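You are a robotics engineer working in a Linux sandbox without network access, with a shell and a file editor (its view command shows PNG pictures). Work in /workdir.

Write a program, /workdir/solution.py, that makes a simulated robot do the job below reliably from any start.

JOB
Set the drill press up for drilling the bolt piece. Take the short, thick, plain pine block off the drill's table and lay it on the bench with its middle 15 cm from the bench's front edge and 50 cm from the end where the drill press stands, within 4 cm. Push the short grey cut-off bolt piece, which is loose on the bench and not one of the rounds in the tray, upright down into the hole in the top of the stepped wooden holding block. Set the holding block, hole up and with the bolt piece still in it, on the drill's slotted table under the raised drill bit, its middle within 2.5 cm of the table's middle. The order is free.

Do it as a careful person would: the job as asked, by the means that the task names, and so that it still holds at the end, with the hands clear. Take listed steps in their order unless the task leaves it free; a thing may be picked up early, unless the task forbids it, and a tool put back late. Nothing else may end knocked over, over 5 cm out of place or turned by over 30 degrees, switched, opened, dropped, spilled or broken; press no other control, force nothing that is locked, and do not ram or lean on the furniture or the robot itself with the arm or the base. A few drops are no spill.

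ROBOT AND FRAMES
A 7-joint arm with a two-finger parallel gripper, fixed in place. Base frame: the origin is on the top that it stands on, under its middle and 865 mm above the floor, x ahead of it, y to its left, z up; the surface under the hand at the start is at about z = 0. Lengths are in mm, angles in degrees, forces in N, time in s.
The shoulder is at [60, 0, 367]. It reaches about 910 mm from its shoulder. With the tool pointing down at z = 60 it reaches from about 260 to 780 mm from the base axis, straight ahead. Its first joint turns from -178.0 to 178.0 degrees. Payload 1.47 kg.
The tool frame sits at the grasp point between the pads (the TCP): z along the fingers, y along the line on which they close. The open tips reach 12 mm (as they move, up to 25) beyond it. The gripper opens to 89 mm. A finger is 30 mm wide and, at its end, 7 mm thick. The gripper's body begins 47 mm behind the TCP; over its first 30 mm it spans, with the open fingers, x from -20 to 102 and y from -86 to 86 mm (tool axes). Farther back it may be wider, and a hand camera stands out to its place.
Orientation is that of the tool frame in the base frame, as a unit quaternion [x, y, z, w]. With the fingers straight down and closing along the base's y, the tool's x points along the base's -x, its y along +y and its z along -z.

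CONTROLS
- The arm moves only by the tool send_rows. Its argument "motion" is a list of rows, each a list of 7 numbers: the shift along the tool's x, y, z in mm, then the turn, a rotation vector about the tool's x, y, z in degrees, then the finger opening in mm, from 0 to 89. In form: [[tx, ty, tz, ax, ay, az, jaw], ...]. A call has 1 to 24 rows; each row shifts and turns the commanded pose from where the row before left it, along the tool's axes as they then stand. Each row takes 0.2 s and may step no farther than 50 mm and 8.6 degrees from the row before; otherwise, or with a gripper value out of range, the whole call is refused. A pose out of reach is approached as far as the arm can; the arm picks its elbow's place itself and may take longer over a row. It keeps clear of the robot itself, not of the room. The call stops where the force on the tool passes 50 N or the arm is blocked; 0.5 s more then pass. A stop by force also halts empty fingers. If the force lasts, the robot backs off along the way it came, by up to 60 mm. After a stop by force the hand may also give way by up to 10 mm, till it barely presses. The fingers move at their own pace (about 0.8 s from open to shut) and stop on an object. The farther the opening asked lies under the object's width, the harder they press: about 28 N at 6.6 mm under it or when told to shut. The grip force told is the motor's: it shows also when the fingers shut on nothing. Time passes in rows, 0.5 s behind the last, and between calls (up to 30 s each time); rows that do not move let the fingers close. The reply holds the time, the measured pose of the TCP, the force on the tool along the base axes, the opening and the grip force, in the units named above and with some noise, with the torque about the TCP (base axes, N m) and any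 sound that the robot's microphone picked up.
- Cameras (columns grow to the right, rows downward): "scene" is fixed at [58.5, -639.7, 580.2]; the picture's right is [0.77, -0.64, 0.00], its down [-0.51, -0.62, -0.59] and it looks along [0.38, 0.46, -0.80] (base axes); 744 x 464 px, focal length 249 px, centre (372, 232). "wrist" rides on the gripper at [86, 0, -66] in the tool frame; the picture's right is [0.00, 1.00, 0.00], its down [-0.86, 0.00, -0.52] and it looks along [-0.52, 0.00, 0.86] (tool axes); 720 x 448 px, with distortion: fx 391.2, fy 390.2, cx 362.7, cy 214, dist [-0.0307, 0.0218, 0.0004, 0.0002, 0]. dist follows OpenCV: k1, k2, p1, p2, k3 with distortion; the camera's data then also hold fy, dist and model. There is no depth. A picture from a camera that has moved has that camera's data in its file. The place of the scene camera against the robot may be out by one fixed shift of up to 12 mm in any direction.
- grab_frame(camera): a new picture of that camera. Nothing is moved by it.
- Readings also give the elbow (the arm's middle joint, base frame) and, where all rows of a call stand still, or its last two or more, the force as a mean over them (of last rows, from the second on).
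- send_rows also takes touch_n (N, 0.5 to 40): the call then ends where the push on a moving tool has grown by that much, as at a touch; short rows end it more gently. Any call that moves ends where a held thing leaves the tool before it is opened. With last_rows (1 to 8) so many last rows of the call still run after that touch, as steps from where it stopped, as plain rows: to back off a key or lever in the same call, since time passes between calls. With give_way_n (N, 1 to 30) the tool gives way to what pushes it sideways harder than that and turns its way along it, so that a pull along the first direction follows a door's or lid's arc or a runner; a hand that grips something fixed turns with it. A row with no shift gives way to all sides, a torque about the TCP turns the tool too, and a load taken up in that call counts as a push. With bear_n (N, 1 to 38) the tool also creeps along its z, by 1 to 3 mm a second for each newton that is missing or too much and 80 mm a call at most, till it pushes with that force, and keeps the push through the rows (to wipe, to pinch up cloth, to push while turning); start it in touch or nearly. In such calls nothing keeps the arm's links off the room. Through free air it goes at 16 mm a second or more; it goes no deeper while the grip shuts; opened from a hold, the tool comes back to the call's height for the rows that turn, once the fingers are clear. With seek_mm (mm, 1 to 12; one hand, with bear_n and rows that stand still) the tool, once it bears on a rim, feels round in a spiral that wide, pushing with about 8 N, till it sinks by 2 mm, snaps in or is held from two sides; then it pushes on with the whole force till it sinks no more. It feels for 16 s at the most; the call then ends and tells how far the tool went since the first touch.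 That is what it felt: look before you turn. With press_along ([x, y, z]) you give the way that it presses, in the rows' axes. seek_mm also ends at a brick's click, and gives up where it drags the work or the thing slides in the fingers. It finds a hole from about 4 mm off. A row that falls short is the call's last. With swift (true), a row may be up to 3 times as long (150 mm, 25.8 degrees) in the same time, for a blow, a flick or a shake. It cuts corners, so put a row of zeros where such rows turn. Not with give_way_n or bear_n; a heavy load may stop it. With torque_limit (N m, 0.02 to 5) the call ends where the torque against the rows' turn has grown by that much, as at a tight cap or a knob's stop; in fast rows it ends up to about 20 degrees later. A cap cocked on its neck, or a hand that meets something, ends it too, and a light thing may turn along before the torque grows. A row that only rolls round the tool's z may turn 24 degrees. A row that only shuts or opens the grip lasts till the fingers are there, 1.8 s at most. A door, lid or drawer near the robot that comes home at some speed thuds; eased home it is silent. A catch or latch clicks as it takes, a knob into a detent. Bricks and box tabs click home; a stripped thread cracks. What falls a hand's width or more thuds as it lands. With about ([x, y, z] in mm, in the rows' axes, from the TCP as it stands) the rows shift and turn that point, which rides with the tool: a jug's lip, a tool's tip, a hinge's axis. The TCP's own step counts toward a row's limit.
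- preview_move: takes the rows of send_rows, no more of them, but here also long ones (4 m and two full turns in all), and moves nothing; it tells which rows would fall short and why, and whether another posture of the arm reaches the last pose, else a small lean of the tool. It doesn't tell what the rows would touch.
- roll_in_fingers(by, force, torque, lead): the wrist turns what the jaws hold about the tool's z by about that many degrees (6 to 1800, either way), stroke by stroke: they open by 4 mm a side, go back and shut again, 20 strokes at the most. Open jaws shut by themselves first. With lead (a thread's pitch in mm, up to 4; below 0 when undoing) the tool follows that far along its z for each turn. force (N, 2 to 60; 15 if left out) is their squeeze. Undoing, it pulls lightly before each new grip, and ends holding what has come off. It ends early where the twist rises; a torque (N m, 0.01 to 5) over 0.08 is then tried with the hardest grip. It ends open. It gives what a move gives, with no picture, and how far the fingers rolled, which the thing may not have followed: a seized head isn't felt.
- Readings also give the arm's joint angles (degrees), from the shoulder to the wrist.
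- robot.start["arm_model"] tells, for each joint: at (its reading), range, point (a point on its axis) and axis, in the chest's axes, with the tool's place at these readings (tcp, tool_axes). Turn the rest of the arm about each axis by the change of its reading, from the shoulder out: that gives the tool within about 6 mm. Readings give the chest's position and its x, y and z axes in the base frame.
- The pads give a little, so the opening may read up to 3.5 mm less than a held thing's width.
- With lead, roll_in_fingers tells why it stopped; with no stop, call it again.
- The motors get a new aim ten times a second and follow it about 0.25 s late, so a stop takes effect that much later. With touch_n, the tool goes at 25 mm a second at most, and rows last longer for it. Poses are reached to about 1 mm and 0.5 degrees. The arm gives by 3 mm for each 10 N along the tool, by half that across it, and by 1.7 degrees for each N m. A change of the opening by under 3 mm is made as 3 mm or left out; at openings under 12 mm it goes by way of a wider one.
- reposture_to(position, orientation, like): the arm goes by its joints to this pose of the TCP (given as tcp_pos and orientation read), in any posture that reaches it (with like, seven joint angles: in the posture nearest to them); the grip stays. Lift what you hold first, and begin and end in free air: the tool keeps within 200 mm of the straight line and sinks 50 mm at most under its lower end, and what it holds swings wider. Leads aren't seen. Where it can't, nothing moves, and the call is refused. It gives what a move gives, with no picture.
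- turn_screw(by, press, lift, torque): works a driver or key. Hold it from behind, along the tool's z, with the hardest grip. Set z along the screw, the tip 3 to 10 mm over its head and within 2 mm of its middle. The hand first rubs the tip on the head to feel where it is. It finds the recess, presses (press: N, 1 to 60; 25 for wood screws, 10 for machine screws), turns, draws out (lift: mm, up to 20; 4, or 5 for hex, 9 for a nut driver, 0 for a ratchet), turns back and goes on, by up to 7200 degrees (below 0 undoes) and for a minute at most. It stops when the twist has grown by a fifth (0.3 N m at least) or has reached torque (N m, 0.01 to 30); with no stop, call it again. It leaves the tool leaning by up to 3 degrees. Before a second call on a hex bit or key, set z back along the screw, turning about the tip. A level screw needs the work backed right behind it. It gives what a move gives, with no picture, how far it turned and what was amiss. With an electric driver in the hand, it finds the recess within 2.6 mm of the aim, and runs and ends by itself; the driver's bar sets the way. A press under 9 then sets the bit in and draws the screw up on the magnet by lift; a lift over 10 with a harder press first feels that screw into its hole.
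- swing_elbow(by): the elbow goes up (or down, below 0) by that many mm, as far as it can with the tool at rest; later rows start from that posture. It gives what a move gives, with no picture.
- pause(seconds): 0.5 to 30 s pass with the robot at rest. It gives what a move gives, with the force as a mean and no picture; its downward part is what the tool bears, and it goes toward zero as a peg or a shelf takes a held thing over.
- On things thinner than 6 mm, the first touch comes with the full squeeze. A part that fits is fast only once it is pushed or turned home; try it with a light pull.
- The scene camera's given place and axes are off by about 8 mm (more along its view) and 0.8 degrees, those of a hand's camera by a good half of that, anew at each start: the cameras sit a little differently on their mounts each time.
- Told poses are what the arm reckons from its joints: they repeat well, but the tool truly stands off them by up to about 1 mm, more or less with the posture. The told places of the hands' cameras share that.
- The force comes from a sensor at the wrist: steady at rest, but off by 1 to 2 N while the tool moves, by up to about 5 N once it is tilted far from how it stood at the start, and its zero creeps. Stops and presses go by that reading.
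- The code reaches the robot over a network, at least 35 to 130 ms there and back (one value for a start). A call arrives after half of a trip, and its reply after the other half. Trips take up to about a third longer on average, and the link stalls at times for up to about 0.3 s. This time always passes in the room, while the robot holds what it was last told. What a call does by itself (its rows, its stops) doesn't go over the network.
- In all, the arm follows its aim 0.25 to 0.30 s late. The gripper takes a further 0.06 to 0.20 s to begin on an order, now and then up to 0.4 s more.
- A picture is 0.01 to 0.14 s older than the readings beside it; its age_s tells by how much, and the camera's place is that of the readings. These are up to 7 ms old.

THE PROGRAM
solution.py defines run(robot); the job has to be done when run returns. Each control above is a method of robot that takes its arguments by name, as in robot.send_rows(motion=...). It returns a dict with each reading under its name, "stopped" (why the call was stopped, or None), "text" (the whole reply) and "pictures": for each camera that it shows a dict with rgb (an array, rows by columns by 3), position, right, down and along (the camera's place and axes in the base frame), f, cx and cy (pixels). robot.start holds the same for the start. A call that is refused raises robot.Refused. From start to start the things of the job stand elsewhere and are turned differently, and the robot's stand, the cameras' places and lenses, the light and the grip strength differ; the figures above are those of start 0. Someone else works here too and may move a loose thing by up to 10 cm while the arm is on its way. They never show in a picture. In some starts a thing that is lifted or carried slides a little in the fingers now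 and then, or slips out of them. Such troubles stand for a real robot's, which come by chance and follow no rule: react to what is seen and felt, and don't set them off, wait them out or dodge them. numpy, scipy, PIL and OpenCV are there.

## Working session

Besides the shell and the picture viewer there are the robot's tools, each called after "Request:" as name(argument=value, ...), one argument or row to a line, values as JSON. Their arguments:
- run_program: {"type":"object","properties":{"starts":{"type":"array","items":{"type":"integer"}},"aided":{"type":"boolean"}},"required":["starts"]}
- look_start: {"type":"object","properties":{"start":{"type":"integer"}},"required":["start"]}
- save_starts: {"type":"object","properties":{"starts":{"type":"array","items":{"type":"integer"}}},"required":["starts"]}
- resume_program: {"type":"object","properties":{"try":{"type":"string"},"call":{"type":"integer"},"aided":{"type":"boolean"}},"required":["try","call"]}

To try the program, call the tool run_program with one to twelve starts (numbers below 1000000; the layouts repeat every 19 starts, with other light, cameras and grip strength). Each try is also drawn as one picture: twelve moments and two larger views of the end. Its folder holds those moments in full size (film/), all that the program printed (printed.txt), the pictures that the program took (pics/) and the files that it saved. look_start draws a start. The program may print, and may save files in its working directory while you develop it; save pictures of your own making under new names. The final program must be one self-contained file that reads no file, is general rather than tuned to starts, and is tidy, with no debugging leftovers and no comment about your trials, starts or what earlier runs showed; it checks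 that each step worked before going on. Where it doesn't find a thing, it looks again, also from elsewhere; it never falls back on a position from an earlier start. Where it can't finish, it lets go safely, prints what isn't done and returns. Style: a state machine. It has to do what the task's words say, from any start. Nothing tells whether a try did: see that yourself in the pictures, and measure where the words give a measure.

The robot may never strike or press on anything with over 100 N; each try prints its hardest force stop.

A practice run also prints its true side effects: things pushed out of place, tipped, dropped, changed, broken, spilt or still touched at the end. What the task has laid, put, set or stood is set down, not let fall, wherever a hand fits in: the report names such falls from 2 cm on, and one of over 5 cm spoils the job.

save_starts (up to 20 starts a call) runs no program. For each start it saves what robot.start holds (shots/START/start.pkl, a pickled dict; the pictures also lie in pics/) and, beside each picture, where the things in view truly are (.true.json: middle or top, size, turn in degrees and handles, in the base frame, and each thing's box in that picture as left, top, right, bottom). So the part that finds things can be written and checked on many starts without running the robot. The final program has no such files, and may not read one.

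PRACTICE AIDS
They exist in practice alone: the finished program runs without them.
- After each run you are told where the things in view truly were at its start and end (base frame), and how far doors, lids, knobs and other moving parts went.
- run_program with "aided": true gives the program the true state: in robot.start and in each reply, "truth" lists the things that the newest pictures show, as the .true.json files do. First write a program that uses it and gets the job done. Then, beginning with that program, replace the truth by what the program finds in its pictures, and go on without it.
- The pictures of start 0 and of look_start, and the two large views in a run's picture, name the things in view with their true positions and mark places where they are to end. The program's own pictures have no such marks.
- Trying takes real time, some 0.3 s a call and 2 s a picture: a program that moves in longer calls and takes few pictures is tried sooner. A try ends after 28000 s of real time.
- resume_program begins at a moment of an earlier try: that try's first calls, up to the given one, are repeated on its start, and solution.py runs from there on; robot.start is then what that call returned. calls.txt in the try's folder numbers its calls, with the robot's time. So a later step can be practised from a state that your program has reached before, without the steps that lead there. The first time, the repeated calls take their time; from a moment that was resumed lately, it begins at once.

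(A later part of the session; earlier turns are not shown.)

```bash
cd /workdir && wc -l src/*.py && cat build.sh && ls runs 2>/dev/null; ls
```

```text
  284 src/arm.py
   54 src/dev.py
   28 src/exp1.py
   47 src/exp2.py
   51 src/exp3.py
   11 src/exp4.py
   24 src/exp5.py
   76 src/explib.py
  514 src/job.py
  179 src/vis1.py
  234 src/vis2.py
 1502 total
#!/bin/bash
# build.sh [dev] [extra]
cd /workdir; cat src/vis1.py src/vis2.py src/arm.py src/job.py > solution.py
for f in "$@"; do cat src/$f.py >> solution.py; done
python -m py_compile solution.py && wc -l solution.py
002_start5
003_start5
004_start11
004_start15
004_start18
004_start2
004_start3
004_start4
005_start3
006_start3
007_start5
__pycache__
build.sh
clutter.npy
data.py
dump.py
geo.py
iktab.py
mont.py
mounts.pkl
orth.py
pics
replay.py
runs
shots
showlog.py
sim.py
solution.py
src
start0
t1.py
t2.py
t3.py
t4.py
t5.py
t_cal.py
v
z.py
```

```bash
cd /workdir && cat src/arm.py
```

```text
class Setback(Exception):
    """A step did not go as planned; the job looks again and retries."""


class Pose:
    """A tool pose with the fingers closing level: the camera side faces az, the fingers lean out that way."""

    def __init__(self, place, az, lean, point=(0, 0, 0)):
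        """The pose that has this point of the tool frame at this place."""
        self.az, self.lean, self.out = float(az), float(lean), heading(az)
        sin, cos = np.sin(np.radians(lean)), np.cos(np.radians(lean))
        self.axes = np.column_stack([cos * self.out + sin * UP, heading(az - 90), sin * self.out - cos * UP])
        self.tcp = np.asarray(place, float) - self.axes @ np.asarray(point, float)

    def moved(self, shift):
        return Pose(self.tcp + shift, self.az, self.lean)

    def to_base(self, points):
        return self.tcp + np.asarray(points) @ self.axes.T

    def to_tool(self, points):
        return (np.asarray(points) - self.tcp) @ self.axes


class Kinematics:
    """The arm's joints for a pose. Its usual posture has the elbow up and the links little twisted."""

    def __init__(self, start):
        model, chest, origin = start["arm_model"], np.array(start["chest axes"]), np.array(start["chest position"])
        self.rest = np.array(model["at"], float)
        self.points = np.array(model["point"]) @ chest + origin
        self.axes = np.array(model["axis"]) @ chest
        self.axes /= np.linalg.norm(self.axes, axis=1)[:, None]
        self.tcp, self.tool = np.array(model["tcp"]) @ chest + origin, (np.array(model["tool_axes"]) @ chest).T
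        self.low, self.high = np.array(model["range"], float).T + [[3], [-3]]

    def bearing(self, place):
        return azimuth(place - self.points[0])

    def forward(self, joints):
        """The TCP, the tool's axes, and a point and the axis of each joint."""
        turns = Rotation.from_rotvec(self.axes * (joints - self.rest)[:, None], degrees=True).as_matrix()
        turn, shift, points, axes = np.eye(3), np.zeros(3), [], []
        for point, axis, step in zip(self.points, self.axes, turns):
            points.append(turn @ point + shift)
            axes.append(turn @ axis)
            turn, shift = turn @ step, shift + turn @ (point - step @ point)
        return turn @ self.tcp + shift, turn @ self.tool, np.array(points), np.array(axes)

    def settle(self, pose, joints, untwist=0.0):
        """Joint angles for a pose, near the given ones but drawn to untwisted links; None if there are none."""
        pull = untwist * np.diag([0, 0, 1.0, 0, 1.5, 0, 0])
        for _ in range(30):
            tcp, tool, points, axes = self.forward(joints)
            error = np.r_[tcp - pose.tcp, 300 * Rotation.from_matrix(tool @ pose.axes.T).as_rotvec(), pull @ joints]
            slopes = np.vstack([np.radians(np.cross(axes, tcp - points).T), np.radians(300 * axes.T), pull])
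            step = -np.linalg.solve(slopes.T @ slopes + 1e-4 * np.eye(7), slopes.T @ error)
            joints = joints + step * 20 / max(20, np.abs(step).max())
            if np.abs(step).max() < 0.2:
                break
        return joints if np.linalg.norm(error[:6]) < 4 and np.all((self.low < joints) & (joints < self.high)) else None

    def solve(self, pose):
        """The usual posture for a pose, or None if it is out of comfortable reach."""
        bearing = self.bearing(pose.to_base((0, 0, -250)))
        twist = wrap(pose.az - bearing)
        aside = 0.7 * pose.lean * np.sin(np.radians(twist))
        for elbow, stoop in ((aside, 50), (0, -20)):
            joints = self.settle(pose, np.array([bearing - elbow, stoop, elbow, 120, 0, 0, -twist], float), 0.01)
            if joints is not None and abs(joints[4]) < 70 and abs(joints[2]) < 80 and 42 < joints[3] < 168 and joints[5] > -88:
                return joints
        return None


@functools.lru_cache(maxsize=None)
def hand_points(gap):
    """Points on the gripper, its camera and the wrist, in the tool frame."""
    tip = tip_reach(gap)
    half = [(x, gap / 2 + y, tip - back) for x in (-15, -5, 5, 15)
            for back, thick in ((0, 7), (10, 7), (20, 13), (35, 13), (50, 25)) for y in (0, thick)]
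    half += itertools.product((-20, 20), (0, 25, 50 + 0.4 * gap), (-47, -62, -77))
    half += itertools.product((-52, 38), (0, 18, 36), (-80, -100, -120))
    half += itertools.product((-30, 0, 30), (52,), (-85, -110, -135))
    half += [(x, y, z) for y in (0, 12, 24) for x, z in ((45, -75), (60, -70), (75, -64), (90, -62), (104, -62), (112, -75), (120, -88), (100, -102))]
    half += [(*(48 * heading(a)[:2]), -back) for a in range(0, 181, 45) for back in range(150, 300, 25)]
    return np.concatenate([np.array(half, float), np.array(half, float) * (1, -1, 1)])


class Box:
    """An upright box, given by the middle of its underside."""

    def __init__(self, middle, yaw, size):
        self.half = np.asarray(size, float) / 2
        self.centre = middle + self.half[2] * UP
        self.axes = np.column_stack([heading(yaw), heading(yaw + 90), UP])

    @classmethod
    def round(cls, thing):
        return cls(thing.middle, thing.yaw, thing.shape.size)

    def distance(self, points):
        over = np.abs((points - self.centre) @ self.axes) - self.half
        return np.linalg.norm(over.clip(0), axis=-1) + over.max(-1).clip(None, 0)

    def points(self):
        marks = [np.linspace(-h, h, int(h / 7) + 2) for h in self.half[:2]] + [[-self.half[2]]]
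        return self.centre + np.array(list(itertools.product(*marks))) @ self.axes.T


def boxes_of(thing):
    return [Box(thing.middle + (x0 + x1) / 2 * heading(thing.yaw), thing.yaw, (x1 - x0, 2 * half, height))
            for x0, x1, half, height in thing.shape.faces]


class Room:
    """What the hand has to keep clear of: the drill press, the clutter on the bench and the job's things."""

    # Parts of the drill press from its table's middle: (u, v, underside), (length, width, height).
    DRILL = (((0, 0, -22), (164, 168, 22)),       # table
             ((0, 58, -135), (172, 330, 36)),     # foot
             ((0, 70, -60), (90, 160, 55)),       # table bracket
             ((0, 131, -135), (80, 80, 700)),     # column
             ((11, 2, 60), (10, 10, 110)),        # bit
             ((11, 2, 165), (42, 42, 100)),       # chuck
             ((0, 90, 245), (150, 330, 350)))     # head
    CLUTTER_HEIGHT = 24.0

    def __init__(self, bench, table, shoulder):
        self.fixed = [Box(table + bench.place(*place) - bench.corner, bench.yaw, size) for place, size in self.DRILL]
        self.fixed.append(Box(at(shoulder, 0), 0, (170, 170, 450)))
        self.grid = Grid(bench.place(-400, 330), 520, 2.0)
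        self.spare = np.full((self.grid.size,) * 2, 1e3, np.float32)
        self.bench, self.things = bench, {}

    def map_clutter(self, views, colours):
        """Notes whatever lies on the bench besides chips and the job's things."""
        taken, count = np.zeros((2,) + self.spare.shape)
        for view in views:
            pale, seen = self.grid.draw(view, self.CLUTTER_HEIGHT / 2, colours.paleness(view) > 0.2, view.unhidden(4))
            taken, count = taken + pale * seen, count + seen
        places = np.dstack([self.grid.xy, 0 * count])
        local = self.bench.local(places)
        clutter = (taken >= 0.4 * count) & (local[..., 0] < -25) & (local[..., 1] > 25)
        for thing in self.things.values():
            clutter &= Box.round(thing).distance(places) > 12
        _, labels, stats, _ = cv2.connectedComponentsWithStats(np.uint8(clutter))
        clutter &= stats[labels, 4] * self.grid.step ** 2 > 200
        self.spare = cv2.distanceTransform(np.uint8(~clutter), cv2.DIST_L2, 5) * self.grid.step

    def clearance(self, points, ignore=None):
        """The least distance of these points from anything but the named thing; the bench top may be skimmed."""
        boxes = self.fixed + [box for name, thing in self.things.items() if name != ignore for box in boxes_of(thing)]
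        cells = np.clip(np.round(self.grid.cell(points)).astype(int), 0, self.grid.size - 1)
        beside, over = self.spare[cells[:, 1], cells[:, 0]], points[:, 2] - self.CLUTTER_HEIGHT
        clutter = np.where(beside > 0, np.hypot(beside, over.clip(0)), over).min()
        return min(clutter, points[:, 2].min() + 5, *(box.distance(points).min() for box in boxes))


class Load:
    """A thing in the grip, with its underside and middle in the tool frame."""

    def __init__(self, name, thing, pose, width):
        self.name, self.width, self.lean = name, width, pose.lean
        self.points, self.middle = pose.to_tool(Box.round(thing).points()), pose.to_tool(thing.middle)


class Arm:
    """Moves the robot, keeps its latest readings, and notices when the load is gone."""

    def __init__(self, robot):
        self.robot, self.kinematics = robot, Kinematics(robot.start)
        self.jaw, self.load, self.dropped, self.mount = 89.0, None, None, np.zeros(6)
        self._note(robot.start)
        camera = robot.start["pictures"]["wrist"]
        self.eye = (np.asarray(camera["position"]) - self.tcp) @ self.tool
        self.gaze = np.asarray(camera["along"]) @ self.tool

    def _note(self, reply):
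        self.tcp, self.tool = np.array(reply["tcp_pos"], float), Rotation.from_quat(reply["orientation"]).as_matrix()
        self.gap, self.squeeze, self.joints = reply["finger_gap"], reply["grasp_force"], np.array(reply["joint angles"], float)
        self.pose = Pose(self.tcp, azimuth(self.tool[:, 1]) + 90, np.degrees(np.arctan2(self.tool[2, 0], -self.tool[2, 2])))
        return reply["stopped"]

    def _call(self, control, **arguments):
        """Runs one control and returns why it stopped, if it did."""
        stopped = self._note(control(**arguments))
        if self.load and (stopped or not self.holds(self.load.width)):
            if not self.holds(self.load.width) or "left the tool" in stopped:
                self._note(self.robot.pause(seconds=1.0))
            if not self.holds(self.load.width):
                self.dropped, self.load = (self.load.name, self.pose.to_base(self.load.middle)), None
                raise Setback(f"the {self.dropped[0]} slipped out of the fingers")
        return stopped

    def holds(self, width):
        return abs(self.gap - width) < 2.5 + 0.06 * width and self.squeeze > 4

    def rows(self, steps, **options):
        """Sends shifts and turns in the tool's axes."""
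        motion = [[*map(float, step), float(self.jaw)] for step in steps]
        for first in range(0, len(motion), 24):
            stopped = self._call(self.robot.send_rows, motion=motion[first:first + 24], **options)
            if stopped:
                return stopped
        return None

    def feel(self, pose, step, force=None):
        """Goes straight to a pose, by this many mm a row; tells whether something stopped it."""
        for _ in range(3):
            shift, turn = pose.tcp - self.tcp, Rotation.from_matrix(self.tool.T @ pose.axes).as_rotvec(degrees=True)
            count = int(max(np.linalg.norm(shift) / step, np.linalg.norm(turn) / 7)) + 1
            steps = [np.r_[Rotation.from_rotvec(-turn * i / count, degrees=True).apply(shift @ self.tool), turn] / count for i in range(count)]
            stopped = self.rows(steps, **({"touch_n": force} if force else {}))
            if not stopped or "left the tool" not in stopped:
                break
        return bool(stopped)

    def glide(self, pose, step=25.0, force=None):
        """Goes straight to a pose that is expected to be free."""
        if self.feel(pose, step, force):
            raise Setback("the hand met something on its way")
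        if np.linalg.norm(self.tcp - pose.tcp) > 6:
            raise Setback("the hand fell short of its place")

    def swing(self, pose, joints):
        """Goes to a pose by the joints, or by rows where that is refused."""
        try:
            stopped = self._call(self.robot.reposture_to, position=pose.tcp.tolist(), like=joints.tolist(),
                                 orientation=Rotation.from_matrix(pose.axes).as_quat().tolist())
        except self.robot.Refused:
            return self.glide(pose)
        if stopped and "left the tool" not in stopped:
            raise Setback("the arm met something on its way")
        if stopped:
            self.glide(pose)

    def turn(self, a, b):
        """The turn about the vertical from pose a to pose b, taken the way that the wrist can."""
        bearings = [self.kinematics.bearing(p.tcp) for p in (a, b)]
        return bearings[1] + wrap(b.az - bearings[1]) - bearings[0] - wrap(a.az - bearings[0])

    def span(self, a, b):
        return np.linalg.norm(b.tcp - a.tcp) + abs(self.turn(a, b)) + abs(b.lean - a.lean)

    def between(self, a, b, share):
        return Pose(a.tcp + share * (b.tcp - a.tcp), a.az + share * self.turn(a, b), a.lean + share * (b.lean - a.lean))

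    def swings(self, a, from_joints, b, to_joints, stray, splits=4):
        """Joint moves, as (pose, joints), that keep the tool level and within stray of the straight way; or None."""
        def off(share):
            tcp, tool, _, _ = self.kinematics.forward(from_joints + share * (to_joints - from_joints))
            pose = self.between(a, b, share)
            return np.linalg.norm(tcp - pose.tcp) + 120 * np.linalg.norm(tool[2] - pose.axes[2])

        if max(map(off, (0.25, 0.5, 0.75))) < stray:
            return [(b, to_joints)]
        half = self.between(a, b, 0.5)
        joints = self.kinematics.settle(half, (from_joints + to_joints) / 2) if splits else None
        first = joints is not None and self.swings(a, from_joints, half, joints, stray, splits - 1)
        second = first and self.swings(half, joints, b, to_joints, stray, splits - 1)
        return first + second if second else None

    def open(self, jaw):
        self.load, self.jaw = None, float(np.clip(jaw, 0, 89))
        if abs(self.gap - self.jaw) > 1.5:
            self.rows([np.zeros(6)])

    def grasp(self, name, thing, width):
        self.open(0)
        self.rows([np.zeros(6)])
        if not self.holds(width):
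            raise Setback(f"the fingers did not get hold of the {name}")
        self.load = Load(name, thing, self.pose, width)

    def look(self):
        self._call(self.robot.pause, seconds=0.5)
        picture = self.robot.grab_frame(camera="wrist")["pictures"]["wrist"]
        return View(picture, self.tcp, self.tool, self.gap, self.mount)

    def aimed_at(self, target, az, lean, distance):
        """The pose from which the camera has the target in the middle of its picture."""
        return Pose(target, az, lean, self.eye + distance * self.gaze)
```

```bash
cd /workdir && cat src/job.py
```

```text
THE_BOLT, THE_PINE, THE_BLOCK = "bolt piece", "pine block", "holding block"
PINE_GOAL = (-500.0, 150.0)
INSERTION_TILT = 15.0
ROOMY = 14.0
ASLANT = (5, 57, -5, 65)
TWISTS = (0, 25, -25, 50, -50, 75, -75, 100, -100, 125, -125, 150, -150)
GOALS = {THE_BOLT: "the bolt piece is not in the holding block's hole",
         THE_PINE: "the pine block does not lie at its place on the bench",
         THE_BLOCK: "the holding block does not stand on the middle of the drill's table"}


class Transfer:
    """A planned move of a thing: the poses at which it is gripped and let go, and the state that follows the grip."""

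    def __init__(self, name, width, grip, goal, then):
        self.name, self.width, self.grip, self.goal, self.then = name, width, grip, goal, then
        self.opening = min(width + 22, 89)


def on_table(place):
    return place[2] > TABLE_HEIGHT - 10


def hover(pose):
    """The pose from which a grip is approached."""
    return pose.moved(20 * UP - 60 * pose.out if on_table(pose.tcp) else 40 * UP)


class Job:
    """The state machine: each state is a method that returns the next state."""

    def __init__(self, robot):
        self.arm = Arm(robot)
        self.bearing = self.arm.kinematics.bearing
        self.colours = self.bench = self.table = self.room = self.transfer = None
        self.done, self.last_seen, self.visits = set(), {}, collections.Counter()

    def run(self):
        state = self.survey
        while state:
            self.visits[state.__name__] += 1
            if self.visits[state.__name__] > 12:
                break
            try:
                state = state()
            except Setback as setback:
                print(f"{state.__name__}: {setback}")
                state = self.recover

    # ---- getting about

    def clearance(self, pose, gap=None, ignore=None):
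        points = hand_points(self.arm.gap if gap is None else gap)
        if self.arm.load:
            points = np.concatenate([points, self.arm.load.points])
        return self.room.clearance(pose.to_base(points), ignore)

    def feasible(self, poses, gap=None, ignore=None, margin=3.0):
        return (all(abs(wrap(p.az - self.bearing(p.tcp))) < 160 and self.clearance(p, gap, ignore) >= margin for p in poses)
                and all(self.arm.kinematics.solve(p) is not None for p in poses))

    def leg(self, a, joints, b, least):
        """The straight way between two poses: its cost, the joints at its end and its moves. None if it is barred."""
        arm, end = self.arm, self.arm.kinematics.solve(b)
        if end is None:
            return None
        span = arm.span(a, b)
        room = min(self.clearance(arm.between(a, b, share)) for share in np.linspace(0, 1, int(span / 12) + 2))
        if room >= ROOMY:
            moves = arm.swings(a, joints, b, end, min(room / 2, 20 if arm.load else 50))
            return moves and (span + 15 + 5 * len(moves), end, moves)
        if room >= least and abs(arm.turn(a, b)) + abs(b.lean - a.lean) < 22:
            return 3 * span + 20, end, [(b, None)]
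        return None

    def route(self, start, goal):
        """The moves of the cheapest way through poses above the two ends and back from them."""
        arm, poses = self.arm, [goal]
        for end, other in ((start, goal), (goal, start)):
            rises = {0, 25, 70, max(0, round(other.tcp[2] - end.tcp[2] + 10))}
            backs = [0 * UP, -50 * self.bench.u, -110 * self.bench.u, -110 * self.bench.v, 70 * self.bench.u]
            poses += [end.moved(rise * UP + back) for rise in rises for back in backs if rise or back.any()]
            poses += [Pose(end.tcp + 60 * UP, end.az, lean) for lean in (0, 30) if not arm.load]
        half = arm.between(start, goal, 0.5)
        poses += [Pose(half.tcp + 30 * UP + out * heading(self.bearing(half.tcp)), az, half.lean)
                  for out in (-80, 80, 160) for az in (start.az, half.az, goal.az)]
        least = min(5.0, self.clearance(start) - 2, self.clearance(goal) - 2)
        order, reached = itertools.count(), set()
        queue = [(0.0, next(order), 0.0, None, start, arm.joints, [])]
        while queue:
            _, _, cost, unchecked_from, pose, joints, moves = heapq.heappop(queue)
            if pose in reached:
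                continue
            if unchecked_from:
                leg = self.leg(unchecked_from, joints, pose, least)
                if leg:
                    cost += leg[0]
                    heapq.heappush(queue, (cost + arm.span(pose, goal), next(order), cost, None, pose, leg[1], moves + leg[2]))
            elif pose is goal:
                return moves
            else:
                reached.add(pose)
                for onward in poses:
                    guess = cost + arm.span(pose, onward) + arm.span(onward, goal) + (20 if onward is goal else 40)
                    heapq.heappush(queue, (guess, next(order), cost, pose, onward, joints, moves))
        raise Setback("there is no clear way")

    def go(self, goal):
        """Goes to a pose: briskly where there is room, and elsewhere slowly enough to stop at a touch."""
        for pose, joints in self.route(self.arm.pose, goal):
            if joints is None:
                self.arm.glide(pose, 10.0, 12)
            else:
                self.arm.swing(pose, joints)

    def view_of(self, target, distance, leans=(31, 20, 42, 10, 55, 0), az=None):
        """Takes a picture of a place, from straight above if the arm can."""
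        for lean, twist in itertools.product(leans, TWISTS[:7]):
            pose = self.arm.aimed_at(target, (self.bearing(target) if az is None else az) + twist, lean, distance)
            if self.feasible([pose], margin=20):
                self.go(pose)
                return self.arm.look()
        return None

    def view_of_table(self, side=10):
        view = self.view_of(self.table + 16 * UP, 270, (62, 56, 68), self.bench.yaw + side)
        if view is None:
            raise Setback("the drill's table cannot be looked at")
        return view

    def search(self, name):
        """Pictures of the bench: where the thing was last, then everywhere within reach."""
        places = [self.bench.place(u, v) for u, v in ((-300, 180), (-300, 480), (-540, 200), (-520, 480), (-130, 150))]
        for place in ([at(self.last_seen[name], 0)] if name in self.last_seen else []) + places:
            view = self.view_of(place, 330)
            if view is not None:
                yield view, place

    def note(self, name, thing):
        self.room.things[name], self.last_seen[name] = thing, thing.middle
        return thing

    def on_bench(self, place):
        u, v, _ = self.bench.local(place)
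        return -700 < u < 0 < v < 680

    def back_off(self):
        self.arm.glide(self.arm.pose.moved(-55 * self.arm.tool[:, 2]), 10.0, 12)

    def next_search(self):
        searches = {THE_BOLT: self.find_bolt, THE_PINE: self.find_pine, THE_BLOCK: self.find_block}
        return next((state for name, state in searches.items() if name not in self.done), None)

    # ---- finding the way round

    def survey(self):
        """Finds the bench, calibrates the camera on its grain, then finds the drill's table and the loose things."""
        arm, views, bench = self.arm, [], None
        shoulder = arm.kinematics.points[0]
        arm.open(89)
        for az in (-45, 0, -90, 45, 90, -135, 135):
            if bench is None or len(views) < 2:
                pose = Pose(at(shoulder, 420) + 440 * heading(az), az, 50)
                arm.swing(pose, arm.kinematics.solve(pose))
                views.append(arm.look())
                bench = find_bench(views, Colours(views))
        if bench is None:
            raise Setback("the bench's corner is not in view")
        for place, twist, lean, distance in (((-120, 450, 100), 0, 60, 430), ((-320, 450, 0), 0, 35, 340), ((-310, 300, 0), 80, 0, 360),
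                                             ((-290, 250, 0), 0, 50, 280), ((-310, 250, 0), -80, 0, 360), ((-400, 180, 0), 0, 15, 380)):
            target = bench.place(*place)
            poses = (arm.aimed_at(target, self.bearing(target) + twist, lean + more, distance) for more in (0, -8, 8, -16, 16, -24))
            pose = next((p for p in poses if arm.kinematics.solve(p) is not None), None)
            if pose:
                arm.swing(pose, arm.kinematics.solve(pose))
                views.append(arm.look())
        self.colours = colours = Colours(views)
        for _ in range(2):
            arm.mount, matches, misfit = calibrate(views, bench.place(-330, 300), colours.warmth, arm.mount)
        self.bench = find_bench(views, colours) or bench
        self.table, fit = find_table(views, self.bench)
        if matches < 60 or misfit > 1.0 or fit < 0.38:
            raise Setback("the pictures of the bench and the drill's table do not agree")
        self.room = Room(self.bench, self.table, shoulder)
        block = max((fit_shape(v, colours.deal(v), BLOCK, self.bench.place(-330, 300), 330) for v in views[-5:]), key=lambda s: s.score)
        if block.score > 0.55:
            self.note(THE_BLOCK, block)
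        places = [spot.place(BOLT_CAP) for view in views for spot in grey_spots(view, colours) if spot.alone]
        places = [place for place in places if self.on_bench(place)]
        if places:
            self.note(THE_BOLT, Sighting(BOLT, at(max(places, key=lambda p: sum(apart(p, q) < 6 for q in places)), 0), 0))
        self.room.map_clutter(views, colours)
        return self.next_search()

    def locate_block(self):
        """Finds the holding block anew; returns it and the picture that shows it."""
        if on_table(self.last_seen.get(THE_BLOCK, UP)):
            for side in (10, 35):
                view = self.view_of_table(side)
                block = fit_shape(view, self.colours.bright(view), BLOCK, self.table, 100)
                if block.score > 0.5:
                    return self.note(THE_BLOCK, block), view
        for view, place in self.search(THE_BLOCK):
            block = fit_shape(view, self.colours.deal(view), BLOCK, place, 260)
            if block.score > 0.4 and apart(block.middle, place) > 50:
                view = self.view_of(block.middle, 330) or view
                block = fit_shape(view, self.colours.deal(view), BLOCK, block.middle, 120)
            if block.score > 0.55:
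                return self.note(THE_BLOCK, block), view
        raise Setback("the holding block is not to be seen")

    def locate_pine(self):
        def best_fit(view, evidence, near, reach):
            return max((fit_shape(view, evidence, shape, near, reach) for shape in (PINE, PINE_ON_EDGE, PINE_ON_END)), key=lambda s: s.score)

        if on_table(self.last_seen.get(THE_PINE, self.table)):
            for side in (10, 35):
                view = self.view_of_table(side)
                pine = best_fit(view, self.colours.bright(view), self.table, 90)
                if pine.score > 0.6:
                    return self.note(THE_PINE, pine)
        for view, place in self.search(THE_PINE):
            pine = best_fit(view, self.colours.pine(view), place, 260)
            if pine.score > 0.6:
                return self.note(THE_PINE, pine)
        raise Setback("the pine block is not to be seen")

    def sight_again(self, name):
        """Checks from close by that a thing is still where it was, and takes its place more exactly."""
        thing, view = self.room.things[name], self.arm.look()
        if name == THE_BOLT:
            height = thing.middle[2] + (BOLT_CAP if thing.shape is BOLT else BOLT_WIDTH / 2)
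            spot = self.spot_near(view, at(thing.middle, height), 12)
            seen = spot and Sighting(thing.shape, at(spot.place(height), thing.middle[2]), thing.yaw)
        else:
            evidence = self.colours.bright if on_table(thing.middle) else self.colours.pine if name == THE_PINE else self.colours.deal
            seen = fit_shape(view, evidence(view), thing.shape, thing.middle, 110, thing.yaw + np.arange(-50, 51, 10))
        if not seen or seen.score < 0.4:
            raise Setback(f"the {name} is no longer where it was")
        self.note(name, seen)
        if apart(seen.middle, thing.middle) > 7 or abs(seen.yaw - thing.yaw) > 6:
            raise Setback(f"the {name} has moved")
        return seen.middle - thing.middle

    # ---- picking up and putting down

    def choose(self, transfers):
        """Settles on the first transfer that the arm can reach and has room for."""
        for t in transfers:
            poses = [t.grip, hover(t.grip)] + ([t.goal, hover(t.goal)] if t.goal else [])
            if self.feasible(poses, t.opening, t.name):
                self.transfer = t
                return self.pick_up
        raise Setback("there is no room for a grip")

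    def free_places(self, name, shape, places, yaws):
        """Those of the places and turns at which a thing would lie well on the bench and clear of the others."""
        for place, yaw in itertools.product(places, yaws):
            outline = Box(place, yaw, shape.size).points()
            local = self.bench.local(outline)
            if self.room.clearance(outline + 10 * UP, name) > 10 and local[:, 0].max() < -10 and local[:, 1].min() > 10:
                yield place, yaw

    def places_near(self, place):
        places = [self.bench.place(u, v) for u in range(-440, -190, 40) for v in range(100, 430, 40)]
        return sorted(places, key=lambda p: apart(p, place))

    def pick_up(self):
        arm, t = self.arm, self.transfer
        arm.open(t.opening)
        self.go(hover(t.grip))
        grip = t.grip.moved(self.sight_again(t.name))
        arm.glide(hover(grip))
        arm.glide(grip, 5.0, 8)
        self.sight_again(t.name)
        arm.grasp(t.name, self.room.things[t.name], t.width)
        del self.room.things[t.name]
        if not on_table(grip.tcp):
            arm.glide(hover(grip), 10.0)
        elif t.name == THE_PINE:
            arm.glide(grip.moved(10 * UP), 5.0)
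        return t.then

    def lower(self, depth, force=8):
        """Lowers the load until it rests."""
        if not self.arm.feel(self.arm.pose.moved(-depth * UP), 2.0, force):
            raise Setback("nothing was felt under the load")

    def release(self):
        arm, load = self.arm, self.arm.load
        self.last_seen[load.name] = arm.pose.to_base(load.middle)
        arm.open(load.width + 22)
        self.back_off()

    def put_down(self):
        goal = self.transfer.goal
        self.go(goal.moved(55 * UP))
        if not self.arm.feel(goal.moved(8 * UP), 5.0, 6):
            self.lower(25)
        self.release()
        return self.next_search()

    def recover(self):
        """After a setback: goes on with what is in the hand, or frees the hand and looks for the thing again."""
        if self.room is None:
            return self.survey if self.visits["survey"] < 3 else None
        if self.arm.load:
            return self.transfer.then
        if self.arm.dropped:
            name, place = self.arm.dropped
            self.last_seen[name], self.arm.dropped = place, None
        if self.arm.jaw == 0:
            self.arm.open(self.arm.gap + 22)
        if self.clearance(self.arm.pose) < 60:
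            self.back_off()
        return self.next_search()

    # ---- the bolt piece

    def support(self, place):
        """The height of what lies under a place: one of the holding block's steps, or the bench."""
        steps = boxes_of(self.room.things[THE_BLOCK]) if THE_BLOCK in self.room.things else []
        return max([2 * box.half[2] for box in steps if box.distance(at(place, 1)) < 0] + [0.0])

    def spot_near(self, view, place, reach):
        spots = [s for level in (0.4, 0.55) for s in grey_spots(view, self.colours, place[2], level)]
        return next((s for s in spots if apart(s.place(place[2]), place) < reach), None)

    def inspect(self, place):
        """Looks at a grey spot from two sides; returns the bolt piece if height and shape are its own."""
        above = self.view_of(place, 190)
        first = above and self.spot_near(above, place, 16)
        aslant = first and self.view_of(place, 190, [lean for lean in ASLANT if abs(lean - self.arm.pose.lean) > 20])
        second = aslant and self.spot_near(aslant, first.place(place[2]), 16)
        if not second:
            return None
        height = min(np.arange(-5, 80, 0.5), key=lambda z: apart(first.place(z), second.place(z)))
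        place = first.place(height)
        floor = self.support(place)
        if abs(height - floor - BOLT_CAP) < 6 and first.length < 16:
            return Sighting(BOLT, at(place, floor), 0)
        return None

    def locate_bolt(self):
        for view, place in self.search(THE_BOLT):
            spots = [s.place(15) for s in grey_spots(view, self.colours) if s.alone]
            for spot in sorted(filter(self.on_bench, spots), key=lambda p: apart(p, place))[:3]:
                bolt = self.inspect(spot)
                if bolt:
                    return self.note(THE_BOLT, bolt)
        raise Setback("the bolt piece is not to be seen")

    def find_bolt(self):
        if THE_BLOCK not in self.room.things or self.visits["find_bolt"] > 1:
            self.locate_block()
        return self.choose(self.bolt_transfers(self.locate_bolt()))

    def insertion_azimuth(self, hole, lean):
        for twist in TWISTS:
            az = self.bearing(hole) + twist
            poses = [Pose(hole + rise * UP, az, lean + tilt, (0, 0, 25)) for tilt, rise in ((0, 22), (INSERTION_TILT, 32))]
            if self.feasible(poses, 20, THE_BLOCK, 8):
                return az
        return None

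    def bolt_transfers(self, bolt):
        """Grips on the top of the standing bolt piece that leave its shank free and also suit the hole."""
        hole = at(self.room.things[THE_BLOCK].middle, BLOCK_HEIGHT)
        for lean in (0, 10, -10, 20, -20, 30, -30, 38, 45):
            if self.insertion_azimuth(hole, lean) is not None:
                for twist in TWISTS:
                    grip = Pose(bolt.middle + (16 - abs(lean) / 15) * UP, self.bearing(bolt.middle) + twist, lean, (-lean / 3.2, 0, 25))
                    if self.clearance(grip, 32, THE_BOLT) > 7:
                        yield Transfer(THE_BOLT, BOLT_WIDTH, grip, None, self.insert_bolt)

    def insert_bolt(self):
        """Dips the edge of the tilted bolt piece into the hole, draws it to the hole's wall and rights it there."""
        arm, foot, lean = self.arm, self.arm.load.middle * (1, 0, 1), self.arm.load.lean
        attempt = self.visits["insert_bolt"] - 1
        block = self.locate_block()[0] if attempt else self.room.things[THE_BLOCK]
        hole = at(block.middle, BLOCK_HEIGHT)
        az = self.insertion_azimuth(hole, lean)
        if az is None:
            raise Setback("the hole is out of reach with this grip")
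        out, aside = heading(az), heading(az + 90)
        self.go(Pose(hole - 18 * out + 27 * UP, az, lean + INSERTION_TILT, foot))
        for reach, offset in ((18, 10 * UP - 13 * out), (5, 7 * UP + 4 * out)):
            hole = find_hole(arm.look(), self.colours, hole, reach)
            if hole is None:
                raise Setback("the hole is not where the holding block was")
            arm.glide(Pose(hole + offset, az, lean + INSERTION_TILT, foot), 4.0, 6)
        for _ in range(3):
            error = (hole - arm.pose.to_base(foot)) @ aside
            if abs(error) > 0.35:
                arm.rows([np.r_[error * aside @ arm.tool, 0, 0, 0]])
        arm.feel(arm.pose.moved(-12 * UP), 1.0, 2)
        arm.rows([np.r_[-0.7 * out @ arm.tool, 0, 0, 0]] * 11, bear_n=3, press_along=(-UP @ arm.tool).tolist())
        shank = -UP @ Pose(hole, az, lean).axes
        arm.rows([(0, 0, 0, 0, -INSERTION_TILT / 8, 0)] * 8 + [np.zeros(6)] * 3, bear_n=3, about=foot.tolist(), press_along=shank.tolist())
        place = arm.pose.to_base(foot)
        if place[2] > BLOCK_HEIGHT - 10:
            arm.feel(arm.pose.moved((BLOCK_HEIGHT - 11 - place[2]) * UP), 1.0, 8)
            place = arm.pose.to_base(foot)
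        if place[2] > BLOCK_HEIGHT - 5:
            arm.glide(arm.pose.moved(25 * UP), 4.0)
            raise Setback("the bolt piece did not go into the hole")
        self.last_seen[THE_BOLT] = place
        arm.open(18)
        arm.glide(arm.pose.moved(25 * UP), 5.0)
        return self.press_bolt

    def press_bolt(self):
        """Pushes the bolt piece home with the shut fingers, then checks it by its height and by sight."""
        arm, top = self.arm, at(self.last_seen[THE_BOLT], SEATED_HEIGHT)
        arm.open(0)
        for az, lean in itertools.product([arm.pose.az] + [self.bearing(top) + twist for twist in TWISTS], (0, 10, 20, 30)):
            tip = (-12 if lean else 0, 0, 25)
            pose = Pose(top + 27 * UP, az, lean, tip)
            if self.feasible([pose, pose.moved(-27 * UP)], ignore=THE_BLOCK):
                break
        self.go(pose)
        for force in (10, 38):
            arm.feel(pose.moved(-40 * UP), 1.5, force)
            home = arm.pose.to_base(tip)[2] < SEATED_HEIGHT + 1.5
            if home:
                break
        arm.glide(pose.moved(10 * UP), 8.0)
        if not (home and self.bolt_shows(*self.locate_block())):
            raise Setback("the bolt piece is not home in the hole")
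        self.done.add(THE_BOLT)
        return self.next_search()

    def bolt_shows(self, block, view):
        return find_bolt_top(view, self.colours, block.middle + (SEATED_HEIGHT - 1) * UP, 10) is not None

    # ---- the two blocks

    def box_transfers(self, name, grips, goals, then):
        """Transfers of a block to any of the goals; grips are (lean, finger tips' distance before its middle, their height)."""
        thing, goals = self.room.things[name], list(goals)
        turns = sorted((0, 180, 90, 270), key=lambda t: (t % 180, abs(wrap(thing.yaw + t - self.bearing(thing.middle)))))
        for turn, (lean, back, height) in itertools.product(turns, grips):
            width = thing.shape.size[0 if turn % 180 else 1]

            def pose(middle, az):
                return Pose(middle - back * heading(az) + height * UP, az, lean, (0, 0, tip_reach(width)))

            grip = pose(thing.middle, thing.yaw + turn)
            if width < 78 and self.feasible([grip, hover(grip)], min(width + 22, 89), name):
                yield from (Transfer(name, width, grip, pose(*goal), then) for goal in goals)

    def find_pine(self):
        pine, goal = self.locate_pine(), self.bench.place(*PINE_GOAL)
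        if pine.shape is PINE and apart(pine.middle, goal) < 28:
            self.done.add(THE_PINE)
            return self.next_search()
        places = [goal] + [goal + r * heading(a) for r in (11, 22) for a in range(0, 360, 45)]
        goals = self.free_places(THE_PINE, PINE, places, self.bench.yaw + np.array([90, 110, 70, 130, -90, -120, 45, 0]))
        if on_table(pine.middle):
            grips = [(lean, back, 18) for lean, back in ((57, 6), (62, 2), (57, 14), (66, 6), (62, 18), (70, 10), (70, 22), (75, 24))]
        else:
            grips = [(lean, 0, 16) for lean in (0, 15, 30, 45, 57)]
        return self.choose(self.box_transfers(THE_PINE, grips, goals, self.put_down))

    def find_block(self):
        block, view = self.locate_block()
        if not self.bolt_shows(block, view):
            self.done.discard(THE_BOLT)
            raise Setback("the bolt piece does not show in the hole")
        if on_table(block.middle) and apart(block.middle, self.table) < 14:
            self.done.add(THE_BLOCK)
            self.done.discard(THE_PINE)
            return self.find_pine
        grips = [(57, 5, 28), (61, 2, 29), (53, 12, 29), (57, 14, 30), (65, 2, 32)]
        goals = [(self.table, self.bench.yaw + turn) for turn in (0, 8, -8, 16)]
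        return self.choose(self.box_transfers(THE_BLOCK, grips, goals, self.set_on_table))

    def set_on_table(self):
        """Brings the holding block in high, feels for the table short of the bit, and slips it under the bit."""
        arm, goal = self.arm, self.transfer.goal
        if apart(arm.tcp, goal.tcp) > 70:
            height = 12 + 10 * min(self.visits["set_on_table"], 2)
            self.go(goal.moved(height * UP - 195 * goal.out))
            arm.glide(goal.moved(height * UP - 48 * goal.out), 7.0, 6)
            self.lower(height + 10, 10)
        rest = arm.tcp[2]
        for _ in range(2):
            if arm.tcp[2] < rest + 3:
                arm.glide(arm.pose.moved((rest + 4 - arm.tcp[2]) * UP), 2.0)
        arm.feel(goal.moved((arm.tcp[2] - goal.tcp[2]) * UP), 3.0, 6)
        self.lower(15, 6)
        self.release()
        return self.find_block

    # ---- the end

    def let_go(self):
        """Sets down whatever is still held, and takes the hand away from it."""
        if self.arm.load:
            self.lower(self.arm.tcp[2])
            self.release()


def run(robot):
    job = Job(robot)
    for step in (job.run, job.let_go):
        try:
            step()
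        except (Setback, robot.Refused) as trouble:
            print(f"stopped: {trouble}")
    undone = [text for name, text in GOALS.items() if name not in job.done]
    print("Not done: " + "; ".join(undone) if undone else "The drill press is set up.")
```

```bash
cd /workdir && cat src/vis1.py
```

```text
import collections
import functools
import heapq
import itertools

import cv2
import numpy as np
from scipy.optimize import least_squares
from scipy.spatial.transform import Rotation

UP = np.array([0.0, 0.0, 1.0])


def heading(deg):
    """Level unit vector at this azimuth."""
    return np.array([np.cos(np.radians(deg)), np.sin(np.radians(deg)), 0.0])


def azimuth(v):
    return float(np.degrees(np.arctan2(v[1], v[0])))


def wrap(deg, period=360.0):
    return (deg + period / 2) % period - period / 2


def at(p, z):
    return np.array([p[0], p[1], z], float)


def apart(a, b):
    """Level distance of two points."""
    return float(np.hypot(a[0] - b[0], a[1] - b[1]))


def blur(image, sigma):
    return cv2.GaussianBlur(np.asarray(image, np.float32), (0, 0), sigma)


def disc(radius):
    return cv2.getStructuringElement(cv2.MORPH_ELLIPSE, (2 * int(radius) + 1,) * 2)


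def grow(mask, radius):
    return cv2.dilate(mask.astype(np.uint8), disc(radius)) > 0


def shrink(mask, radius):
    return cv2.erode(mask.astype(np.uint8), disc(radius)) > 0


def tip_reach(gap):
    """How far the finger tips stand beyond the TCP at this opening."""
    return 25.0 - 13.0 * (gap / 89.0) ** 2.3


class View:
    """A picture of the hand camera; mount corrects the camera's told place and axes."""

    def __init__(self, picture, tcp, tool, gap, mount):
        self.picture, self.tcp, self.tool, self.gap = picture, tcp, tool, gap
        self.focal = np.array([picture["f"], picture.get("fy", picture["f"])])
        self.centre = np.array([picture["cx"], picture["cy"]])
        self.dist = np.asarray(picture.get("dist", np.zeros(5)), float)
        self.remount(mount)
        logs = np.log(blur(picture["rgb"], 0.8) + 4)
        self.light = logs[..., 1]
        self.warmth = logs[..., 0] - logs[..., 2]

    def remount(self, mount):
        told = np.column_stack([self.picture[k] for k in ("right", "down", "along")])
        self.axes = (Rotation.from_matrix(told) * Rotation.from_rotvec(mount[3:], degrees=True)).as_matrix()
        self.eye = np.asarray(self.picture["position"], float) + told @ mount[:3]

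    def _distort(self, n):
        k1, k2, p1, p2, k3 = self.dist
        x, y = n[..., 0], n[..., 1]
        r = np.minimum(x * x + y * y, 4.0)
        s = 1 + r * (k1 + r * (k2 + r * k3))
        return np.stack([x * s + 2 * p1 * x * y + p2 * (r + 2 * x * x),
                         y * s + p1 * (r + 2 * y * y) + 2 * p2 * x * y], -1)

    def pixel(self, points):
        c = (np.asarray(points, float) - self.eye) @ self.axes
        n = np.clip(c[..., :2] / np.maximum(c[..., 2:], 1e-3), -9, 9)
        return self._distort(n) * self.focal + self.centre

    def ray(self, pixels):
        seen = (np.asarray(pixels, float) - self.centre) / self.focal
        n = seen
        for _ in range(4):
            n = n + seen - self._distort(n)
        return np.concatenate([n, np.ones_like(n[..., :1])], -1) @ self.axes.T

    def point(self, pixels, z):
        """Where the rays of these pixels meet the level plane at height z."""
        d = self.ray(pixels)
        return self.eye + d * (z - self.eye[2]) / np.minimum(d[..., 2:], -1e-3)

    def outline(self, points):
        """Mask of the convex hull of these points."""
        mask = np.zeros(self.light.shape, np.uint8)
        hull = cv2.convexHull(np.round(self.pixel(points) * 8).astype(np.int32))
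        return cv2.fillConvexPoly(mask, hull, 1, shift=3) > 0

    def unhidden(self, margin=2.0):
        """Mask of the pixels that the fingers do not cover."""
        mask = np.ones(self.light.shape, bool)
        tip = tip_reach(self.gap)
        for side in (-1, 1):
            finger = [(x * (15 + margin), side * (self.gap / 2 + y), z) for x in (-1, 1)
                      for y, z in ((-margin, tip + margin), (8 + margin, tip + margin), (-margin, tip - 70), (22 + margin, tip - 70))]
            mask &= ~self.outline(self.tcp + np.array(finger) @ self.tool.T)
        return mask


class Grid:
    """A square, level raster round a point, for pictures redrawn as seen from straight above."""

    def __init__(self, middle, half, step):
        self.step = step
        self.size = 2 * int(half / step) + 1
        self.origin = np.asarray(middle[:2], float) - self.size // 2 * step
        self.xy = self.place(np.dstack(np.meshgrid(np.arange(self.size), np.arange(self.size))))

    def place(self, cells):
        return self.origin + np.asarray(cells) * self.step

    def cell(self, points):
        return (np.asarray(points)[..., :2] - self.origin) / self.step

    def draw(self, view, z, *images):
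        px = view.pixel(np.dstack([self.xy, np.full(self.xy.shape[:2], z)])).astype(np.float32)
        return [cv2.remap(np.asarray(image, np.float32), px, None, cv2.INTER_LINEAR) for image in images]


def match_patches(first, second, usable, half=20, reach=20):
    """Pairs of cells at which two level redrawings show the same patch of the bench."""
    pairs = []
    border = half + reach
    for row, col in itertools.product(range(border, len(first) - border, half), repeat=2):
        if not usable[row, col]:
            continue
        patch = first[row - half:row + half + 1, col - half:col + half + 1]
        around = second[row - border:row + border + 1, col - border:col + border + 1]
        score = cv2.matchTemplate(around, patch, cv2.TM_CCOEFF_NORMED)
        _, best, _, (x, y) = cv2.minMaxLoc(score)
        if best > 0.55 and 0 < x < 2 * reach and 0 < y < 2 * reach:
            fine = [(b - a) / (2 * (2 * best - a - b) + 1e-9)
                    for a, b in ((score[y, x - 1], score[y, x + 1]), (score[y - 1, x], score[y + 1, x]))]
            pairs.append([(col, row), (col + x - reach + fine[0], row + y - reach + fine[1])])
    return np.array(pairs).reshape(-1, 2, 2)


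def calibrate(views, middle, wood, mount):
    """The camera mount with which all views agree on the bench's grain, and the misfit in mm."""
    grid = Grid(middle, 320, 1.0)
    maps = []
    for view in views:
        bare = (blur(view.warmth, 3) > 0.7 * wood) & view.unhidden(7)
        light, seen = grid.draw(view, 0.0, view.light, bare)
        maps.append((blur(light, 1.0) - blur(light, 5.0), cv2.blur(seen, (55, 55)) > 0.995))
    matches = []
    for (a, (grain_a, seen_a)), (b, (grain_b, seen_b)) in itertools.combinations(zip(views, maps), 2):
        cells = match_patches(grain_a, grain_b, seen_a & seen_b)
        places = np.concatenate([grid.place(cells), np.zeros((len(cells), 2, 1))], -1)
        matches.append((a, a.pixel(places[:, 0]), b, b.pixel(places[:, 1])))

    def misfit(x):
        for view in views:
            view.remount(x)
        gaps = [(a.point(pa, 0.0) - b.point(pb, 0.0))[:, :2].ravel() for a, pa, b, pb in matches]
        return np.concatenate(gaps + [x[:3] / 8, x[3:]])

    for scale in (3.0, 0.4):
        fit = least_squares(misfit, mount, loss="cauchy", f_scale=scale)
        mount = fit.x
    misfit(mount)
    return mount, len(fit.fun) // 2, float(np.median(np.abs(fit.fun)))
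```

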